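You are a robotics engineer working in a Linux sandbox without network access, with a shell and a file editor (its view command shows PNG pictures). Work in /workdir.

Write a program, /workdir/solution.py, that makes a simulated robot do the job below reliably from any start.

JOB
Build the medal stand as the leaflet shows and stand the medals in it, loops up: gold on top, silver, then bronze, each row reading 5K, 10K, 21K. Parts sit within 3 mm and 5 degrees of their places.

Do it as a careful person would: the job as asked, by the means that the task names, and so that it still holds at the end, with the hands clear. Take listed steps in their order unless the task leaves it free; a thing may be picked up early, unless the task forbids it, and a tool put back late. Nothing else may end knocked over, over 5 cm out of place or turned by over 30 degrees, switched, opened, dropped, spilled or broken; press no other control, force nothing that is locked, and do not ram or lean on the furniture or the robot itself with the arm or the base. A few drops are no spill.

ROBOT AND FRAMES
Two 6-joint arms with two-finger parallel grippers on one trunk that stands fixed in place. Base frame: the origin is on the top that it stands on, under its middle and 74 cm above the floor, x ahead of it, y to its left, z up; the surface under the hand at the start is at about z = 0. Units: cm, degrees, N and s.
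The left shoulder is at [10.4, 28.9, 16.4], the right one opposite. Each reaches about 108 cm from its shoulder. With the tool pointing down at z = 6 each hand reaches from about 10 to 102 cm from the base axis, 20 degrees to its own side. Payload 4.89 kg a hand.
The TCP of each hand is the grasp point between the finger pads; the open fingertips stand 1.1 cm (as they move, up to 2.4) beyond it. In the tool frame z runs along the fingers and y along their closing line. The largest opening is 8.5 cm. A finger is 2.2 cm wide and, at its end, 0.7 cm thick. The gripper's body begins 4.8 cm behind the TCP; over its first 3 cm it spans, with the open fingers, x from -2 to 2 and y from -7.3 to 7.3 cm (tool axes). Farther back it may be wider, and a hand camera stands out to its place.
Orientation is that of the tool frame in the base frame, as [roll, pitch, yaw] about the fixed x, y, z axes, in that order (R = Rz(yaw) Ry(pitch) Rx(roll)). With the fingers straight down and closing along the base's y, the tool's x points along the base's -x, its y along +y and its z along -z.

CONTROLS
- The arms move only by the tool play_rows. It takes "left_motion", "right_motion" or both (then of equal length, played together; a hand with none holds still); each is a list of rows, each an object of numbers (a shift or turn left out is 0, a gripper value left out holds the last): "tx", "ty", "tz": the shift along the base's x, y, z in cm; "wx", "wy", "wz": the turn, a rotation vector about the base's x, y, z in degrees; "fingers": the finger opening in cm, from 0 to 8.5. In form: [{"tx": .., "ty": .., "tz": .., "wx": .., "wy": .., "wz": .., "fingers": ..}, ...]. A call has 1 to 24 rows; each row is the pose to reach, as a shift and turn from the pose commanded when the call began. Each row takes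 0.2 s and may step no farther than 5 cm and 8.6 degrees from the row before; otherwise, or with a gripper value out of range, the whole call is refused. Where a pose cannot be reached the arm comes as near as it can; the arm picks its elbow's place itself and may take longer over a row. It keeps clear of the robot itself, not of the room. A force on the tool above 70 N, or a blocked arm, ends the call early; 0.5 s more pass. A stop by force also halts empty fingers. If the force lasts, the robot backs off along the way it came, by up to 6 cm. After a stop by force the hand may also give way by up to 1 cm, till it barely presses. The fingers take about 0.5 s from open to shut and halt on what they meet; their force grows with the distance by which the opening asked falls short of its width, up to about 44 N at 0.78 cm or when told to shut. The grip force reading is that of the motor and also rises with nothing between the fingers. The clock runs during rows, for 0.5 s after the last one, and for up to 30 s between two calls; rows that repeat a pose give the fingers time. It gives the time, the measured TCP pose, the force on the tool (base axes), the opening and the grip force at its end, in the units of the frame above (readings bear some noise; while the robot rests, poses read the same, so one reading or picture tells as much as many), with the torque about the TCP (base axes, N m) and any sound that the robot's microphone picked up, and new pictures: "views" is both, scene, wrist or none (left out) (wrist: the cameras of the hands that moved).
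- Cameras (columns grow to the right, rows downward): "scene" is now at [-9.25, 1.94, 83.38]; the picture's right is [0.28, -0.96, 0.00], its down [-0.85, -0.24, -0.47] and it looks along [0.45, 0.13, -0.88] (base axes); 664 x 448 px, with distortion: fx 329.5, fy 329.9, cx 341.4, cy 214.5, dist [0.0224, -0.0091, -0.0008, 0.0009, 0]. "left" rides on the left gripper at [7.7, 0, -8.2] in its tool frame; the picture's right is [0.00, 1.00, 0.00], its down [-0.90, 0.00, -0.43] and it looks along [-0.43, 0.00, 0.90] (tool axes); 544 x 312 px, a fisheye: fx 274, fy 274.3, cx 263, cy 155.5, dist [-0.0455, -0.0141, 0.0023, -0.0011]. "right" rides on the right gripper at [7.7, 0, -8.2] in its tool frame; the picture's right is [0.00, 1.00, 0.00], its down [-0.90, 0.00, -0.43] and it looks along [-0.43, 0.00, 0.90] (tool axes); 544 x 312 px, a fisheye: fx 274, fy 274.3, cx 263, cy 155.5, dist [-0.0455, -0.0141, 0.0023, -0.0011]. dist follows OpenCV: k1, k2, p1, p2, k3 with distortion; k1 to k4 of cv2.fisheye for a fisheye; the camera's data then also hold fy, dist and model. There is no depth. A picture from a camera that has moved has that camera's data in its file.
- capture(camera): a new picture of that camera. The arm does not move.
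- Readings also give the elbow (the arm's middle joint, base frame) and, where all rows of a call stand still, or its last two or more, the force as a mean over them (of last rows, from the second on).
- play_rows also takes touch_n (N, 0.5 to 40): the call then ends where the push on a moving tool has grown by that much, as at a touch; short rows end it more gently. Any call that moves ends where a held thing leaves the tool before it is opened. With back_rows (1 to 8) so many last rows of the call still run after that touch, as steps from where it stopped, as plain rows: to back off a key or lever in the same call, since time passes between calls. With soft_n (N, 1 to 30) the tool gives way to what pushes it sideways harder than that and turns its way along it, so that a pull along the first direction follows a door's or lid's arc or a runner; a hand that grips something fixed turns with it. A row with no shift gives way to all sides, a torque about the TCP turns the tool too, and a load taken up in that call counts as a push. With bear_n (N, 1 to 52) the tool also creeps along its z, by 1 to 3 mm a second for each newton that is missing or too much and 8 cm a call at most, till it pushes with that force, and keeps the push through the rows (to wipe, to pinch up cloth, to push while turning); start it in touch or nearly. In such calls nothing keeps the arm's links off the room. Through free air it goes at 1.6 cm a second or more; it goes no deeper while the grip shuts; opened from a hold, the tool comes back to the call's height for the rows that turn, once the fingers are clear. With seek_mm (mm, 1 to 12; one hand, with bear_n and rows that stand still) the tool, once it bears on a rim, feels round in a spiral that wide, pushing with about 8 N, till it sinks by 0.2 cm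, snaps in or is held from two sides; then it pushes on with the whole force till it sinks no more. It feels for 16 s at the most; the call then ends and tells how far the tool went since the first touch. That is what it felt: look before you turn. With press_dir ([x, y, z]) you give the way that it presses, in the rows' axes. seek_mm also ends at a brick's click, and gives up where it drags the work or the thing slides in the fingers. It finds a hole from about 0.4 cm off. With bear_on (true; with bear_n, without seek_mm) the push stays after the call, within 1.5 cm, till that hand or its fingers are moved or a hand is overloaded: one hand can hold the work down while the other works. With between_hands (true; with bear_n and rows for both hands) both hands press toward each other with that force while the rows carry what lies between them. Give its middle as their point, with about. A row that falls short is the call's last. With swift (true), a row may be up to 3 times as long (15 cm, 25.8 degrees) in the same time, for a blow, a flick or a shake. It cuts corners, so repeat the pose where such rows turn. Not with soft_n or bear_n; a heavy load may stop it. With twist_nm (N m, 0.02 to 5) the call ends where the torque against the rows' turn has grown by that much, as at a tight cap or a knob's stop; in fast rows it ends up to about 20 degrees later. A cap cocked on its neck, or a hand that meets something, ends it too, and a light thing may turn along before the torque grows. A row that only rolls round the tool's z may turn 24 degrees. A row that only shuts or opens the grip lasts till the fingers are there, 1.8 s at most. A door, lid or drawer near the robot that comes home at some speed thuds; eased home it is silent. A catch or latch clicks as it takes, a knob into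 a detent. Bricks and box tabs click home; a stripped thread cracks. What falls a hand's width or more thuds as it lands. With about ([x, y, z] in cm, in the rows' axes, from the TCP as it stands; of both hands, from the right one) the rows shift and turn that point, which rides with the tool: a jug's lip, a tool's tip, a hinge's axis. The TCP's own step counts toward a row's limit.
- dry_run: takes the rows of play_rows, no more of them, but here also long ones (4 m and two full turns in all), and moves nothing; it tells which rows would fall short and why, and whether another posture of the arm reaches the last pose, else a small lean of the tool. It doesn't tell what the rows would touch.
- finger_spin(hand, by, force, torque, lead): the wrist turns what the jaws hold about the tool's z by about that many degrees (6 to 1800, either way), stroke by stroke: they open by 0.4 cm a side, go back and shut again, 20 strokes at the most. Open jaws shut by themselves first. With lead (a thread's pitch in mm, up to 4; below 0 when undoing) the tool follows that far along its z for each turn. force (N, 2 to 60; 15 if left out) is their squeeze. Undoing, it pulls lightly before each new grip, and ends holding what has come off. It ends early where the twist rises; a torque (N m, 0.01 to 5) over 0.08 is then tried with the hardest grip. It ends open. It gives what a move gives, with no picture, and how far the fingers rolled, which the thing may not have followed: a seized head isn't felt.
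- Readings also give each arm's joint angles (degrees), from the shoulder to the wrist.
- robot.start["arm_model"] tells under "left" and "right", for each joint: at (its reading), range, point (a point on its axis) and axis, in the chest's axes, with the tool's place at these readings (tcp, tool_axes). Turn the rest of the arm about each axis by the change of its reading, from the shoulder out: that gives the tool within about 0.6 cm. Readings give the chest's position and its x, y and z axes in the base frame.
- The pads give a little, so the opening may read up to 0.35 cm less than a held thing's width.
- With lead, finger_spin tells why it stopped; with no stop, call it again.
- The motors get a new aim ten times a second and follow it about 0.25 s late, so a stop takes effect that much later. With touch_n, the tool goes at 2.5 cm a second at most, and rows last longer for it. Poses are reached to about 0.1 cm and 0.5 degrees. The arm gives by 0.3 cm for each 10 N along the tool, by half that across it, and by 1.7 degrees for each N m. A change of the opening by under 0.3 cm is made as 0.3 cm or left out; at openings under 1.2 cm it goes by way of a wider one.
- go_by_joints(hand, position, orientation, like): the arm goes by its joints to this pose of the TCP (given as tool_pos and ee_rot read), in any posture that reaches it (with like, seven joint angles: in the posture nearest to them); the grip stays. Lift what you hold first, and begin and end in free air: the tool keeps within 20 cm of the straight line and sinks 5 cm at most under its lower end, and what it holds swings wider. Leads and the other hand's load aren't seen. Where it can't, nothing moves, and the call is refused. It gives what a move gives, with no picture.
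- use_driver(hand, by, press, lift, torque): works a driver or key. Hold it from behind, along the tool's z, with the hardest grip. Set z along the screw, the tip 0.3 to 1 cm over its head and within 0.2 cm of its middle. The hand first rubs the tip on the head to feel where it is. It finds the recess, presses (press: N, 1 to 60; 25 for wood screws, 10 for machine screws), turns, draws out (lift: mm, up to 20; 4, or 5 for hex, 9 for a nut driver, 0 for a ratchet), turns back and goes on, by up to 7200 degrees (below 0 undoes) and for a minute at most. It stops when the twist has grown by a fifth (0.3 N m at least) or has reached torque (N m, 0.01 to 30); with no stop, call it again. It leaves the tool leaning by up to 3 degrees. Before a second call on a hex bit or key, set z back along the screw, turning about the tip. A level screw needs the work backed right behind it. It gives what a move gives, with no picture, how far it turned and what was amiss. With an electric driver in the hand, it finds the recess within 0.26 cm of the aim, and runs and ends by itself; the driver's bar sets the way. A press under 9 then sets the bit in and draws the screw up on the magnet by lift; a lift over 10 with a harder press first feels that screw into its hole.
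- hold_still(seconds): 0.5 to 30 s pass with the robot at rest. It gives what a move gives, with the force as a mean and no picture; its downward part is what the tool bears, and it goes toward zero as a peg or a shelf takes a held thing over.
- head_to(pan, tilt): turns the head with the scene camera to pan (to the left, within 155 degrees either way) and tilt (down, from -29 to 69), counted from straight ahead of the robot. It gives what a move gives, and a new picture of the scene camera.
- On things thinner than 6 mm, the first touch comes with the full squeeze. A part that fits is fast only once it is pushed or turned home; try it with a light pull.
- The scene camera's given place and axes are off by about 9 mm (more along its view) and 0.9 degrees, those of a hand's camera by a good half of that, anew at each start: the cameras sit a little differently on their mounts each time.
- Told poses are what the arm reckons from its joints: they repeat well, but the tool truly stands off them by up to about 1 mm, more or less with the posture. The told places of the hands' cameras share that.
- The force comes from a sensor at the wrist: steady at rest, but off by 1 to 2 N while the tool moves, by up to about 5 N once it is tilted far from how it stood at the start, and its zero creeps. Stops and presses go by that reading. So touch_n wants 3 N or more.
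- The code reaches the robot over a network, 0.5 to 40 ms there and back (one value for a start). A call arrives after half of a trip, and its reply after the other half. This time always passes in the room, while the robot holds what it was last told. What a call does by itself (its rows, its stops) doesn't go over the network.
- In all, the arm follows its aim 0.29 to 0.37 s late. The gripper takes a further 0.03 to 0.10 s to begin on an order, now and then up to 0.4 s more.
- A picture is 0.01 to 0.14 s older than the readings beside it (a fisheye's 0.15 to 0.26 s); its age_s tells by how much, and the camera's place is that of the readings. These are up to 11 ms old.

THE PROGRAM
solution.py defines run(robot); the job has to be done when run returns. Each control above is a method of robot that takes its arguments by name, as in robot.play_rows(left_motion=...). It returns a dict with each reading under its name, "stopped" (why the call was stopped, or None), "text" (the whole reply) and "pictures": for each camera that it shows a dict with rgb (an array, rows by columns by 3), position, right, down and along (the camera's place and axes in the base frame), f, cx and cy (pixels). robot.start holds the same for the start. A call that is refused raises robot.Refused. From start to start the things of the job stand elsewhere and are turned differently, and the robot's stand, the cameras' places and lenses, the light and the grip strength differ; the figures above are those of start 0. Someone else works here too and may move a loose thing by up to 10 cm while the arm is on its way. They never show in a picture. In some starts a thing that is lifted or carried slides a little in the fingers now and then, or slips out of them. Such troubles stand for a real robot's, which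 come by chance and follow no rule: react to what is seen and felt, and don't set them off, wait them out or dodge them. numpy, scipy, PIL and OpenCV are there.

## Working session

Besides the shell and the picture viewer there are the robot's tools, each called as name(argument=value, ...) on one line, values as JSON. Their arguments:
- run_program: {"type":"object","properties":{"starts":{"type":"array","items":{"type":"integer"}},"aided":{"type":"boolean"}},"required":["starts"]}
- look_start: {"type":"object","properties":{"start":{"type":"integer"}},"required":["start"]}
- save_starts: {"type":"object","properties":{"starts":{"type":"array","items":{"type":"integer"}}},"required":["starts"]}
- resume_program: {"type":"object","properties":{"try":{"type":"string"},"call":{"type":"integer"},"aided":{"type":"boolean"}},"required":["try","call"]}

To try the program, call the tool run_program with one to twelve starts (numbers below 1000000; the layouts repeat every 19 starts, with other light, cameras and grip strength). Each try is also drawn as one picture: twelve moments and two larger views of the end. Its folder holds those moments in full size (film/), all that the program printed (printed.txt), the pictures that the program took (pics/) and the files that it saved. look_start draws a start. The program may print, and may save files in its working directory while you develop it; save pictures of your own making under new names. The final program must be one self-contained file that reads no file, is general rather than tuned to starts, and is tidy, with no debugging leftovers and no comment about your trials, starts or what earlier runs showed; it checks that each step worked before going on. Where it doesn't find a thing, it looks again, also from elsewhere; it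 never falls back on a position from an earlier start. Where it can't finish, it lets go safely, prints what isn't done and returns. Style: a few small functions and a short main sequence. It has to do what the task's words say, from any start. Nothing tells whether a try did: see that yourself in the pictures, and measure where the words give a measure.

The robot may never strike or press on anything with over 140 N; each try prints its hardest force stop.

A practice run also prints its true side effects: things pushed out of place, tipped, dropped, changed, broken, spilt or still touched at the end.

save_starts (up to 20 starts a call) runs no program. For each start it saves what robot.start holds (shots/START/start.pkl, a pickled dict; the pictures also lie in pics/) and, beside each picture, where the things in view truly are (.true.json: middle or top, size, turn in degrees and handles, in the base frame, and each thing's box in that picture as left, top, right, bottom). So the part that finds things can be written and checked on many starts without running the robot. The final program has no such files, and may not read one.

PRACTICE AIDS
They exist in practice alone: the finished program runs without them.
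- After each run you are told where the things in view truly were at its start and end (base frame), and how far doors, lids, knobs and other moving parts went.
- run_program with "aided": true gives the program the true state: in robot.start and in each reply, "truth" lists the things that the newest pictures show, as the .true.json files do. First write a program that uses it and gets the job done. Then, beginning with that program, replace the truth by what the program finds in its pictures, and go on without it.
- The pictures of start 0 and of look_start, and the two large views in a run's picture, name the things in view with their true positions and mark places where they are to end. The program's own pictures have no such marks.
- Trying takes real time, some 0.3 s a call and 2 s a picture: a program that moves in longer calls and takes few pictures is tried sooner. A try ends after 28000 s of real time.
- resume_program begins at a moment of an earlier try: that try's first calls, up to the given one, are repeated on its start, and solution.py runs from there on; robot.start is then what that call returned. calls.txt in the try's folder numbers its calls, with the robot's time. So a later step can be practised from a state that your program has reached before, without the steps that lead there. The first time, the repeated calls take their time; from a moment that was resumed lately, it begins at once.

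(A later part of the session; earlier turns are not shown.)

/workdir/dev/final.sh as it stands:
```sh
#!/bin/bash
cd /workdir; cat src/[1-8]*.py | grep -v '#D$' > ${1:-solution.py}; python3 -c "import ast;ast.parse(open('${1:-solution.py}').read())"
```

run_program(starts=[1050,1051,1052,1053,1054,1056], aided=true)

```text
start 1050: the program ran to its end; ended at 1390 s after 692 calls; force stops 0; side effects: none; picture: runs/034_start1050/film.png
truly, at the start (base frame, cm): medal stand base middle [18.8, 17.1, 1.0], turned -4.0 degrees; stepped side middle [29.5, 44.5, 6.1], turned -87.0 degrees; stepped side middle [29.8, 39.5, 6.1], turned -87.0 degrees; slotted rail middle [35.0, 51.4, 1.4], turned 0.0 degrees; slotted rail middle [44.9, 56.7, 1.4], turned 3.0 degrees; slotted rail middle [51.3, 66.4, 1.4], turned 177.0 degrees; title plate middle [26.4, -8.5, 2.3], turned -112.0 degrees; round bronze medal middle [35.7, -12.2, 3.5], turned -112.0 degrees; six sided bronze medal middle [37.9, -20.0, 3.4], turned -112.0 degrees; square bronze medal middle [33.5, -4.4, 3.3], turned -112.0 degrees; round silver medal middle [42.7, -8.2, 3.5], turned -112.0 degrees; six sided silver medal middle [28.7, -16.3, 3.4], turned -112.0 degrees; square silver medal middle [38.1, -6.3, 3.3], turned -112.0 degrees; round gold medal middle [31.1, -10.3, 3.5], turned -112.0 degrees; six sided gold medal middle [33.3, -18.1, 3.4], turned -112.0 degrees; square gold medal middle [40.3, -14.1, 3.3], turned -112.0 degrees
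truly, at the end (base frame, cm): medal stand base middle [18.8, 17.2, 1.0], turned -4.0 degrees; stepped side middle [29.9, 18.0, 6.1], turned -4.0 degrees; stepped side middle [7.9, 19.5, 6.1], turned -4.0 degrees; slotted rail middle [19.2, 23.7, 11.1], turned -4.0 degrees; slotted rail middle [18.9, 18.7, 8.1], turned -4.0 degrees; slotted rail middle [18.6, 13.8, 5.1], turned 176.0 degrees; title plate middle [18.1, 8.8, 2.7], turned -4.0 degrees; round bronze medal middle [12.1, 14.2, 7.9], turned -4.0 degrees; six sided bronze medal middle [18.5, 13.7, 7.8], turned -4.0 degrees; square bronze medal middle [25.0, 13.3, 7.7], turned -4.0 degrees; round silver medal middle [12.5, 19.1, 10.9], turned -4.0 degrees; six sided silver medal middle [18.9, 18.7, 10.8], turned -4.0 degrees; square silver medal middle [25.3, 18.2, 10.7], turned -4.0 degrees; round gold medal middle [12.9, 24.2, 13.9], turned -4.0 degrees; six sided gold medal middle [19.2, 23.7, 13.8], turned -4.0 degrees; square gold medal middle [25.6, 23.3, 13.7], turned -3.0 degrees

start 1051: the program ran to its end; ended at 916 s after 466 calls; force stops 0; side effects: none; picture: runs/034_start1051/film.png
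truly, at the start (base frame, cm): medal stand base middle [22.4, -3.2, 1.0], turned 10.0 degrees; stepped side middle [28.4, 20.0, 6.1], turned -90.0 degrees; stepped side middle [28.4, 15.0, 6.1], turned -90.0 degrees; slotted rail middle [29.9, 27.2, 1.4], turned 4.0 degrees; slotted rail middle [32.1, 32.9, 1.4], turned -3.0 degrees; slotted rail middle [33.5, 44.2, 1.4], turned -30.0 degrees; title plate middle [26.9, -29.0, 2.3], turned -88.0 degrees; round bronze medal middle [36.9, -28.7, 3.5], turned -88.0 degrees; six sided bronze medal middle [42.1, -34.9, 3.4], turned -88.0 degrees; square bronze medal middle [31.7, -22.4, 3.3], turned -88.0 degrees; round silver medal middle [41.7, -22.1, 3.5], turned -88.0 degrees; six sided silver medal middle [32.1, -35.2, 3.4], turned -88.0 degrees; square silver medal middle [36.7, -22.3, 3.3], turned -88.0 degrees; round gold medal middle [31.9, -28.8, 3.5], turned -88.0 degrees; six sided gold medal middle [37.1, -35.1, 3.4], turned -88.0 degrees; square gold medal middle [41.9, -28.5, 3.3], turned -88.0 degrees
truly, at the end (base frame, cm): medal stand base middle [22.3, -3.1, 1.0], turned 9.0 degrees; stepped side middle [33.0, 0.2, 6.1], turned 10.0 degrees; stepped side middle [11.2, -3.4, 6.1], turned 10.0 degrees; slotted rail middle [22.9, -6.5, 5.1], turned 9.0 degrees; slotted rail middle [22.1, -1.6, 8.1], turned -171.0 degrees; slotted rail middle [21.2, 3.3, 11.1], turned -171.0 degrees; title plate middle [23.8, -11.5, 2.7], turned 10.0 degrees; round bronze medal middle [16.5, -7.5, 7.9], turned 9.0 degrees; six sided bronze medal middle [22.9, -6.5, 7.8], turned 9.0 degrees; square bronze medal middle [29.2, -5.4, 7.7], turned 9.0 degrees; round silver medal middle [15.8, -2.7, 10.9], turned 9.0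 degrees; six sided silver medal middle [22.1, -1.6, 10.8], turned 9.0 degrees; square silver medal middle [28.4, -0.6, 10.7], turned 9.0 degrees; round gold medal middle [15.0, 2.3, 13.9], turned 9.0 degrees; six sided gold medal middle [21.2, 3.3, 13.8], turned 9.0 degrees; square gold medal middle [27.4, 4.4, 13.7], turned 9.0 degrees

start 1052: the program ran to its end; ended at 1126 s after 551 calls; force stops 0; side effects: none; picture: runs/034_start1052/film.png
truly, at the start (base frame, cm): medal stand base middle [25.3, 8.7, 1.0], turned -172.0 degrees; stepped side middle [36.2, 33.2, 6.1], turned -67.0 degrees; stepped side middle [38.1, 28.6, 6.1], turned -67.0 degrees; slotted rail middle [33.0, 65.7, 1.4], turned 2.0 degrees; slotted rail middle [40.4, 46.1, 1.4], turned -14.0 degrees; slotted rail middle [41.6, 55.4, 1.4], turned 2.0 degrees; title plate middle [14.1, -17.8, 2.3], turned -94.0 degrees; round bronze medal middle [24.1, -18.4, 3.5], turned -94.0 degrees; six sided bronze medal middle [28.7, -25.1, 3.4], turned -94.0 degrees; square bronze medal middle [19.5, -11.7, 3.3], turned -94.0 degrees; round silver medal middle [29.5, -12.3, 3.5], turned -94.0 degrees; six sided silver medal middle [18.7, -24.5, 3.4], turned -94.0 degrees; square silver medal middle [24.5, -12.0, 3.3], turned -94.0 degrees; round gold medal middle [19.1, -18.1, 3.5], turned -94.0 degrees; six sided gold medal middle [23.7, -24.8, 3.4], turned -94.0 degrees; square gold medal middle [29.1, -18.7, 3.3], turned -94.0 degrees
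truly, at the end (base frame, cm): medal stand base middle [25.3, 8.8, 1.0], turned -172.0 degrees; stepped side middle [36.4, 8.8, 6.1], turned -172.0 degrees; stepped side middle [14.6, 5.8, 6.1], turned -172.0 degrees; slotted rail middle [24.8, 12.3, 5.1], turned -172.0 degrees; slotted rail middle [26.2, 2.4, 11.1], turned 8.0 degrees; slotted rail middle [25.5, 7.4, 8.1], turned -172.0 degrees; title plate middle [24.1, 17.2, 2.7], turned -172.0 degrees; round bronze medal middle [31.1, 13.2, 7.9], turned -172.0 degrees; six sided bronze medal middle [24.7, 12.2, 7.8], turned -172.0 degrees; square bronze medal middle [18.4, 11.4, 7.7], turned -172.0 degrees; round silver medal middle [31.8, 8.2, 10.9], turned -172.0 degrees; six sided silver medal middle [25.5, 7.4, 10.8], turned -172.0 degrees; square silver medal middle [19.1, 6.5, 10.7], turned -173.0 degrees; round gold medal middle [32.6, 3.3, 13.9], turned -172.0 degrees; six sided gold medal middle [26.2, 2.4, 13.8], turned -172.0 degrees; square gold medal middle [19.8, 1.6, 13.7], turned -172.0 degrees

start 1053: the program ran to its end; ended at 966 s after 480 calls; force stops 0; side effects: none; picture: runs/034_start1053/film.png
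truly, at the start (base frame, cm): medal stand base middle [32.2, 3.1, 1.0], turned -174.0 degrees; stepped side middle [35.0, 26.4, 6.1], turned -95.0 degrees; stepped side middle [34.5, 21.4, 6.1], turned -95.0 degrees; slotted rail middle [39.9, 32.7, 1.4], turned -1.0 degrees; slotted rail middle [34.5, 43.0, 1.4], turned 6.0 degrees; slotted rail middle [39.7, 55.5, 1.4], turned -177.0 degrees; title plate middle [24.2, -28.9, 2.3], turned -117.0 degrees; round bronze medal middle [33.2, -33.4, 3.5], turned -117.0 degrees; six sided bronze medal middle [34.7, -41.3, 3.4], turned -117.0 degrees; square bronze medal middle [31.6, -25.4, 3.3], turned -117.0 degrees; round silver medal middle [40.5, -29.9, 3.5], turned -117.0 degrees; six sided silver medal middle [25.8, -36.8, 3.4], turned -117.0 degrees; square silver medal middle [36.0, -27.7, 3.3], turned -117.0 degrees; round gold medal middle [28.7, -31.1, 3.5], turned -117.0 degrees; six sided gold medal middle [30.3, -39.1, 3.4], turned -117.0 degrees; square gold medal middle [37.6, -35.6, 3.3], turned -117.0 degrees
truly, at the end (base frame, cm): medal stand base middle [32.2, 3.0, 1.0], turned -174.0 degrees; stepped side middle [43.3, 2.7, 6.1], turned -174.0 degrees; stepped side middle [21.5, 0.3, 6.1], turned -174.0 degrees; slotted rail middle [33.0, -3.4, 11.1], turned -174.0 degrees; slotted rail middle [32.4, 1.5, 8.1], turned -174.0 degrees; slotted rail middle [31.9, 6.5, 5.1], turned 6.0 degrees; title plate middle [31.3, 11.4, 2.7], turned -174.0 degrees; round bronze medal middle [38.2, 7.2, 7.9], turned -174.0 degrees; six sided bronze medal middle [31.9, 6.5, 7.8], turned -174.0 degrees; square bronze medal middle [25.6, 5.8, 7.7], turned -174.0 degrees; round silver medal middle [38.7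, 2.1, 10.9], turned -174.0 degrees; six sided silver medal middle [32.4, 1.5, 10.8], turned -174.0 degrees; square silver medal middle [26.1, 0.8, 10.7], turned -174.0 degrees; round gold medal middle [39.3, -2.7, 13.9], turned -174.0 degrees; six sided gold medal middle [33.0, -3.4, 13.8], turned -174.0 degrees; square gold medal middle [26.6, -4.1, 13.7], turned -174.0 degrees

start 1054: the program ran to its end; ended at 847 s after 427 calls; force stops 0; side effects: none; picture: runs/034_start1054/film.png
truly, at the start (base frame, cm): medal stand base middle [22.9, -6.2, 1.0], turned -6.0 degrees; stepped side middle [22.5, 21.4, 6.1], turned -52.0 degrees; stepped side middle [25.6, 17.4, 6.1], turned -52.0 degrees; slotted rail middle [39.9, 32.4, 1.4], turned 3.0 degrees; slotted rail middle [35.3, 38.8, 1.4], turned -2.0 degrees; slotted rail middle [32.3, 48.5, 1.4], turned -167.0 degrees; title plate middle [19.9, -30.0, 2.3], turned -94.0 degrees; round bronze medal middle [29.9, -30.7, 3.5], turned -94.0 degrees; six sided bronze medal middle [34.4, -37.4, 3.4], turned -94.0 degrees; square bronze medal middle [25.3, -23.9, 3.3], turned -94.0 degrees; round silver medal middle [35.3, -24.6, 3.5], turned -94.0 degrees; six sided silver medal middle [24.5, -36.7, 3.4], turned -94.0 degrees; square silver medal middle [30.3, -24.3, 3.3], turned -94.0 degrees; round gold medal middle [24.9, -30.3, 3.5], turned -94.0 degrees; six sided gold medal middle [29.5, -37.0, 3.4], turned -94.0 degrees; square gold medal middle [34.9, -31.0, 3.3], turned -94.0 degrees
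truly, at the end (base frame, cm): medal stand base middle [22.9, -6.0, 1.0], turned -5.0 degrees; stepped side middle [34.0, -5.6, 6.1], turned -5.0 degrees; stepped side middle [12.1, -3.5, 6.1], turned -5.0 degrees; slotted rail middle [23.0, -4.5, 8.1], turned -6.0 degrees; slotted rail middle [22.6, -9.5, 5.1], turned 175.0 degrees; slotted rail middle [23.5, 0.4, 11.1], turned 175.0 degrees; title plate middle [22.0, -14.5, 2.7], turned -5.0 degrees; round bronze medal middle [16.2, -8.9, 7.9], turned -6.0 degrees; six sided bronze medal middle [22.5, -9.5, 7.8], turned -6.0 degrees; square bronze medal middle [28.9, -10.0, 7.7], turned -5.0 degrees; round silver medal middle [16.7, -3.9, 10.9], turned -6.0 degrees; six sided silver medal middle [23.0, -4.5, 10.8], turned -6.0 degrees; square silver medal middle [29.3, -5.2, 10.7], turned -6.0 degrees; round gold medal middle [17.1, 1.0, 13.9], turned -5.0 degrees; six sided gold medal middle [23.4, 0.4, 13.8], turned -6.0 degrees; square gold medal middle [29.9, -0.2, 13.7], turned -6.0 degrees

start 1056: the program ran to its end; ended at 780 s after 417 calls; force stops 0; side effects: none; picture: runs/034_start1056/film.png
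truly, at the start (base frame, cm): medal stand base middle [35.8, 8.0, 1.0], turned -92.0 degrees; stepped side middle [44.4, 33.7, 6.1], turned -97.0 degrees; stepped side middle [43.8, 28.7, 6.1], turned -97.0 degrees; slotted rail middle [44.2, 42.1, 1.4], turned 171.0 degrees; slotted rail middle [44.0, 51.7, 1.4], turned -12.0 degrees; slotted rail middle [30.9, 63.7, 1.4], turned -169.0 degrees; title plate middle [15.7, -19.0, 2.3], turned -90.0 degrees; round bronze medal middle [25.7, -18.9, 3.5], turned -90.0 degrees; six sided bronze medal middle [30.7, -25.3, 3.4], turned -90.0 degrees; square bronze medal middle [20.6, -12.6, 3.3], turned -90.0 degrees; round silver medal middle [30.6, -12.5, 3.5], turned -90.0 degrees; six sided silver medal middle [20.7, -25.4, 3.4], turned -90.0 degrees; square silver medal middle [25.6, -12.5, 3.3], turned -90.0 degrees; round gold medal middle [20.7, -19.0, 3.5], turned -90.0 degrees; six sided gold medal middle [25.7, -25.3, 3.4], turned -90.0 degrees; square gold medal middle [30.7, -18.9, 3.3], turned -90.0 degrees
truly, at the end (base frame, cm): medal stand base middle [35.9, 8.0, 1.0], turned -92.0 degrees; stepped side middle [37.7, 18.9, 6.1], turned -92.0 degrees; stepped side middle [37.1, -3.1, 6.1], turned -92.0 degrees; slotted rail middle [37.3, 8.0, 8.1], turned -92.0 degrees; slotted rail middle [42.3, 7.8, 11.1], turned 88.0 degrees; slotted rail middle [32.3, 8.1, 5.1], turned 88.0 degrees; title plate middle [27.4, 8.3, 2.7], turned -91.0 degrees; round bronze medal middle [32.5, 14.5, 7.9], turned -91.0 degrees; six sided bronze medal middle [32.4, 8.1, 7.8], turned -91.0 degrees; square bronze medal middle [32.2, 1.7, 7.7], turned -92.0 degrees; round silver medal middle [37.5, 14.3, 10.9], turned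 -92.0 degrees; six sided silver medal middle [37.3, 8.0, 10.8], turned -91.0 degrees; square silver medal middle [37.1, 1.6, 10.7], turned -92.0 degrees; round gold medal middle [42.5, 14.2, 13.9], turned -92.0 degrees; six sided gold medal middle [42.3, 7.8, 13.8], turned -91.0 degrees; square gold medal middle [42.2, 1.3, 13.7], turned -91.0 degrees
```

```bash
cd /workdir; for d in runs/034_*; do echo "== $d"; grep -E "another try|False|slid|seek|locate|Stopped|Traceback|^[0-9]+ base" $d/dbg.txt | cut -c1-150; done; python3 dev/measure.py 034 2>&1 | tail -12
```

```text
== runs/034_start1050
30 base 7 -0.1 0.98
60 base 7 -0.17 0.98
60  locate side rack 0.89 [29.6 42.1]
60  locate medal rack 0.81 [ 33.5 -11.2]
60  locate rail 0.9 [51.3 66.6]
60  locate rail 0.87 [44.9 56.8]
60  locate rail 0.93 [35.  51.5]
146  slid -0.0
179  slid 2.43
200  locate base 0.96 [18.9 17.2]
203 A part needs another try: it slipped out of the fingers.
295 A part needs another try: it slipped out of the fingers.
299   check title plate False 0.0 [-0.01  0.01 -0.16] [-0.2 -1.6  0. ]
375  slid 0.34
401  slid 0.33
532 A part needs another try: it slipped out of the fingers.
== runs/034_start1051
30 base 7 0.04 0.98
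59 base 7 0.13 0.97
59  locate side rack 0.86 [28.4 17.4]
59  locate medal rack 0.75 [ 34.3 -28.7]
59  locate rail 0.94 [29.9 27.1]
59  locate rail 0.94 [32.  32.8]
59  locate rail 0.85 [33.6 44.1]
89  slid 1.65
174  slid -0.11
215  slid -0.07
266  slid 0.72
314  slid 0.03
362  slid 1.08
== runs/034_start1052
30 base 7 0.11 0.97
60 base 7 0.12 0.99
60  locate side rack 0.83 [37.2 31. ]
60  locate medal rack 0.8 [ 21.6 -18.1]
60  locate rail 0.83 [33.  65.7]
60  locate rail 0.78 [41.7 55.4]
60  locate rail 0.92 [40.6 46.2]
153  locate rail 0.96 [41.9 65.1]
173  slid 0.32
194  seek [ 0.01 -0.14 -0.01]
320 A part needs another try: it slipped out of the fingers.
411 A part needs another try: it slipped out of the fingers.
415   check title plate False 0.67 [-0.05  0.01  0.19] [-0.2  1.1 -0.1]
471  slid 0.55
== runs/034_start1053
30 base 7 -0.1 0.95
59 base 7 -0.07 0.97
59  locate side rack 0.9 [34.7 23.9]
59  locate medal rack 0.76 [ 31.  -32.2]
59  locate rail 0.9 [39.6 55.5]
59  locate rail 0.95 [34.4 42.9]
59  locate rail 0.93 [39.8 32.7]
289  slid -0.05
308  seek [ 0.49 -0.38  0.55]
316  locate base 0.78 [32.3  3. ]
324  slid 0.85
466  slid -0.01
== runs/034_start1054
30 base 7 0.23 0.99
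59 base 7 0.0 0.98
59  locate side rack 0.86 [24.1 19.4]
59  locate medal rack 0.77 [ 27.3 -30.5]
59  locate rail 0.93 [35.4 38.8]
59  locate rail 0.91 [40.  32.4]
59  locate rail 0.85 [32.4 48.5]
156  slid -0.19
197  slid -0.09
371  slid 0.37
== runs/034_start1056
30 base 7 0.03 0.99
59 base 7 -0.12 0.99
59  locate side rack 0.89 [44.1 31.1]
59  locate medal rack 0.76 [ 23.2 -19. ]
59  locate rail 0.83 [30.8 63.7]
59  locate rail 0.93 [44.2 42.1]
59  locate rail 0.91 [44.  51.7]
130  slid 0.06
339  slid 0.64
start1050 15 off 0.13 yaw 1.0 []
start1051 15 off 0.22 yaw 1.0 [('round gold medal', np.float64(0.07), 1), ('square gold medal', np.float64(0.22), 0)]
start1052 15 off 0.15 yaw 1.0 [('six sided bronze medal', np.float64(0.13), 3)]
start1053 15 off 0.14 yaw 0.0 []
start1054 15 off 0.18 yaw 1.0 [('square bronze medal', np.float64(0.1), 3)]
start1056 15 off 0.14 yaw 1.0 []
```

```bash
cd /workdir; grep -v -E "look |check .* True" runs/034_start1050/dbg.txt | cut -c1-170
```

```text
30 base 7 -0.1 0.98
60 base 7 -0.17 0.98
60  locate side rack 0.89 [29.6 42.1]
60  locate medal rack 0.81 [ 33.5 -11.2]
60  locate rail 0.9 [51.3 66.6]
60  locate rail 0.87 [44.9 56.8]
60  locate rail 0.93 [35.  51.5]
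69 medals 2 [4 0 8 1 6 5 7 2 3] [0.84 0.84 0.75 0.79 0.71 0.91 0.73 0.92 0.92] True
75 rail left [ 0. -0.  0.] 2.6 0
80  take 0.01 2.58
93 rail left [ 0. -0.  0.] 2.6 0
98  take -0.02 2.58
113 rail left [ 0. -0.  0.] 2.6 0
118  take 0.04 2.58
131 side left [  0.  -0. 180.] 1.2 0
135  take 0.02 1.19
146  slid -0.0
150  insert {(0, 0): 0.8, (0.0, -0.12): 0.91, (0.0, 0.12): -0.09}
153  hook True 0.2 0.18 0.03 [0.1 0.  0.1]
165 side left [  0. -12.   0.] 1.2 0
169  take 0.01 1.19
179  slid 2.43
181  insert {(0, 0): 0.48}
187  hook True 0.36 -0.01 0.51 [ 0.   0.4 -0.1]
190  hook True 1.51 -0.05 0.45 [ 0.  -3.5 -0.1]
193  hook True 2.7 -0.06 0.48 [ 0.  -7.3 -0.1]
200  locate base 0.96 [18.9 17.2]
203 A part needs another try: it slipped out of the fingers.
227  wide 4 [(0.31, [8.0, 19.3, 7.8]), (0.81, [8.0, 19.8, 1.5]), (0.2, [29.5, 39.6, 1.4]), (0.19, [24.3, 27.4, 3.0]), (0.44, [8.1, 19.8, 2.5]), (0.45, [8.1, 19.8, 2.5]), 
240  close 4 [0.81 0.81] [ 7.94 19.42  6.56] [ 0.07 -0.    1.  ]
243 side right [ 0. -0.  0.] 1.2 0
246  take -0.01 1.19
253  insert {(0, 0): 0.01}
256  hook True 0.02 -0.06 -0.02 [-0.   0.  -0.1]
266 title plate right [ 0. -0.  0.] 0.4 0
270  take -0.04 0.41
277  insert {(0, 0): -0.02}
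287 rail right [ 0. -0.  0.] 2.6 0
292  take -0.07 2.58
295 A part needs another try: it slipped out of the fingers.
299   check title plate False 0.0 [-0.01  0.01 -0.16] [-0.2 -1.6  0. ]
323  wide 5 [(0.08, [40.7, 17.2, 15.8]), (0.11, [17.8, 14.0, 3.2]), (0.92, [43.5, 17.6, 1.3]), (0.92, [43.5, 17.6, 1.3]), (0.92, [43.5, 17.6, 1.3]), (0.92, [43.5, 17.6, 1
337  close 4 [0.86 0.89] [44.92 17.53  1.34] [-0.   -1.   -0.01]
342 rail right [  -0.  127. -127.] 2.8 None
346  take -0.58 2.79
352  in hand [-0.   -0.05  0.03] [ 1.4 -0.2 -0.1] [33. -0. 21.] [ 0. -0.  0.]
360  take 0.05 2.58
375  slid 0.34
377  insert {(0, 0): -0.02}
386 rail left [ 0. -0.  0.] 2.6 0
391  take 0.04 2.58
401  slid 0.33
403  insert {(0, 0): -0.02}
416 rail right [ 0. -0.  0.] 2.6 0
421  take 0.04 2.58
429  insert {(0, 0): 0.03}
439 gold 5K medal right [ 0. -0.  0.] 0.4 0
443  take 0.02 0.41
450  insert {(0, 0): 0.04}
460 gold 10K medal right [ 0. -0.  0.] 0.4 0
464  take -0.06 0.41
472  insert {(0, 0): 0.02}
482 gold 21K medal right [ 0. -0.  0.] 0.4 0
486  take -0.0 0.41
494  insert {(0, 0): 0.0}
504 silver 5K medal right [ 0. -0.  0.] 0.4 0
508  take -0.04 0.41
516  insert {(0, 0): -0.04}
527 silver 10K medal right [ 0. -0.  0.] 0.4 0
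531  take -0.02 0.41
532 A part needs another try: it slipped out of the fingers.
556  wide 5 [(0.38, [30.3, -14.5, 6.3]), (0.0, [19.6, 20.2, 8.9]), (0.89, [28.6, -16.3, 0.5]), (0.89, [28.6, -16.3, 0.5]), (0.58, [27.7, -19.6, 4.1]), (0.35, [31.7, -20.9
572  close 4 [0.85 0.91] [ 28.86 -16.36   3.29] [ 0.   -0.05  1.  ]
577 silver 10K medal right [ 0. -0.  0.] 0.4 0
580  take 0.06 0.41
588  insert {(0, 0): -0.12}
599 silver 21K medal right [ 0. -0.  0.] 0.4 0
603  take 0.03 0.41
611  insert {(0, 0): 0.03}
622 bronze 5K medal right [ 0. -0.  0.] 0.4 0
626  take -0.01 0.41
634  insert {(0, 0): -0.05}
645 bronze 10K medal right [ 0. -0.  0.] 0.4 0
649  take -0.05 0.41
657  insert {(0, 0): -0.02}
668 bronze 21K medal right [ 0. -0.  0.] 0.4 0
672  take -0.08 0.41
680  insert {(0, 0): -0.02}
```

```bash
cd /workdir; dev/final.sh; cp solution.py old/final_v13.py; rm -rf old/src_v13; cp -r src old/src_v13; diff old/final_v12.py solution.py; wc -l solution.py; awk 'length>120' solution.py | wc -l; grep -n -E "print\(|open\(|truth|pickle|#D" solution.py
```

```text
812,813c812,813
<     across, reach = np.arange(-150, 151) * 0.02, np.arange(75)
<     pads = np.array([(1.1, y, z) for z in fingertips(arm.width) - np.arange(0.5, 3.3, 0.2) for y in across])
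---
>     across, reach = np.arange(-230, 231) * 0.02, np.arange(170)
>     pads = np.array([(1.1, y, z) for z in fingertips(arm.width) - np.arange(1, 5, 0.2) for y in across])
816c816
<     middle = min(range(90, 211), key=lambda i: np.abs(shade[:, i + reach] - shade[:, i - reach]).mean())
---
>     middle = min(range(170, 291), key=lambda i: np.abs(shade[:, i + reach] - shade[:, i - reach]).mean())
822a823
>     arm.mount, arm.skew = np.eye(4), 0
1678c1679,1680
<         except (Astray, Slipped, cell.robot.Refused):
---
>         except (Astray, Slipped, cell.robot.Refused) as trouble:
>             print(f'A part needs another try: {trouble}.')
1699 solution.py
0
1680:            print(f'A part needs another try: {trouble}.')
1696:        print(f'Stopped: {trouble}. Not in place: {missing}.')
```

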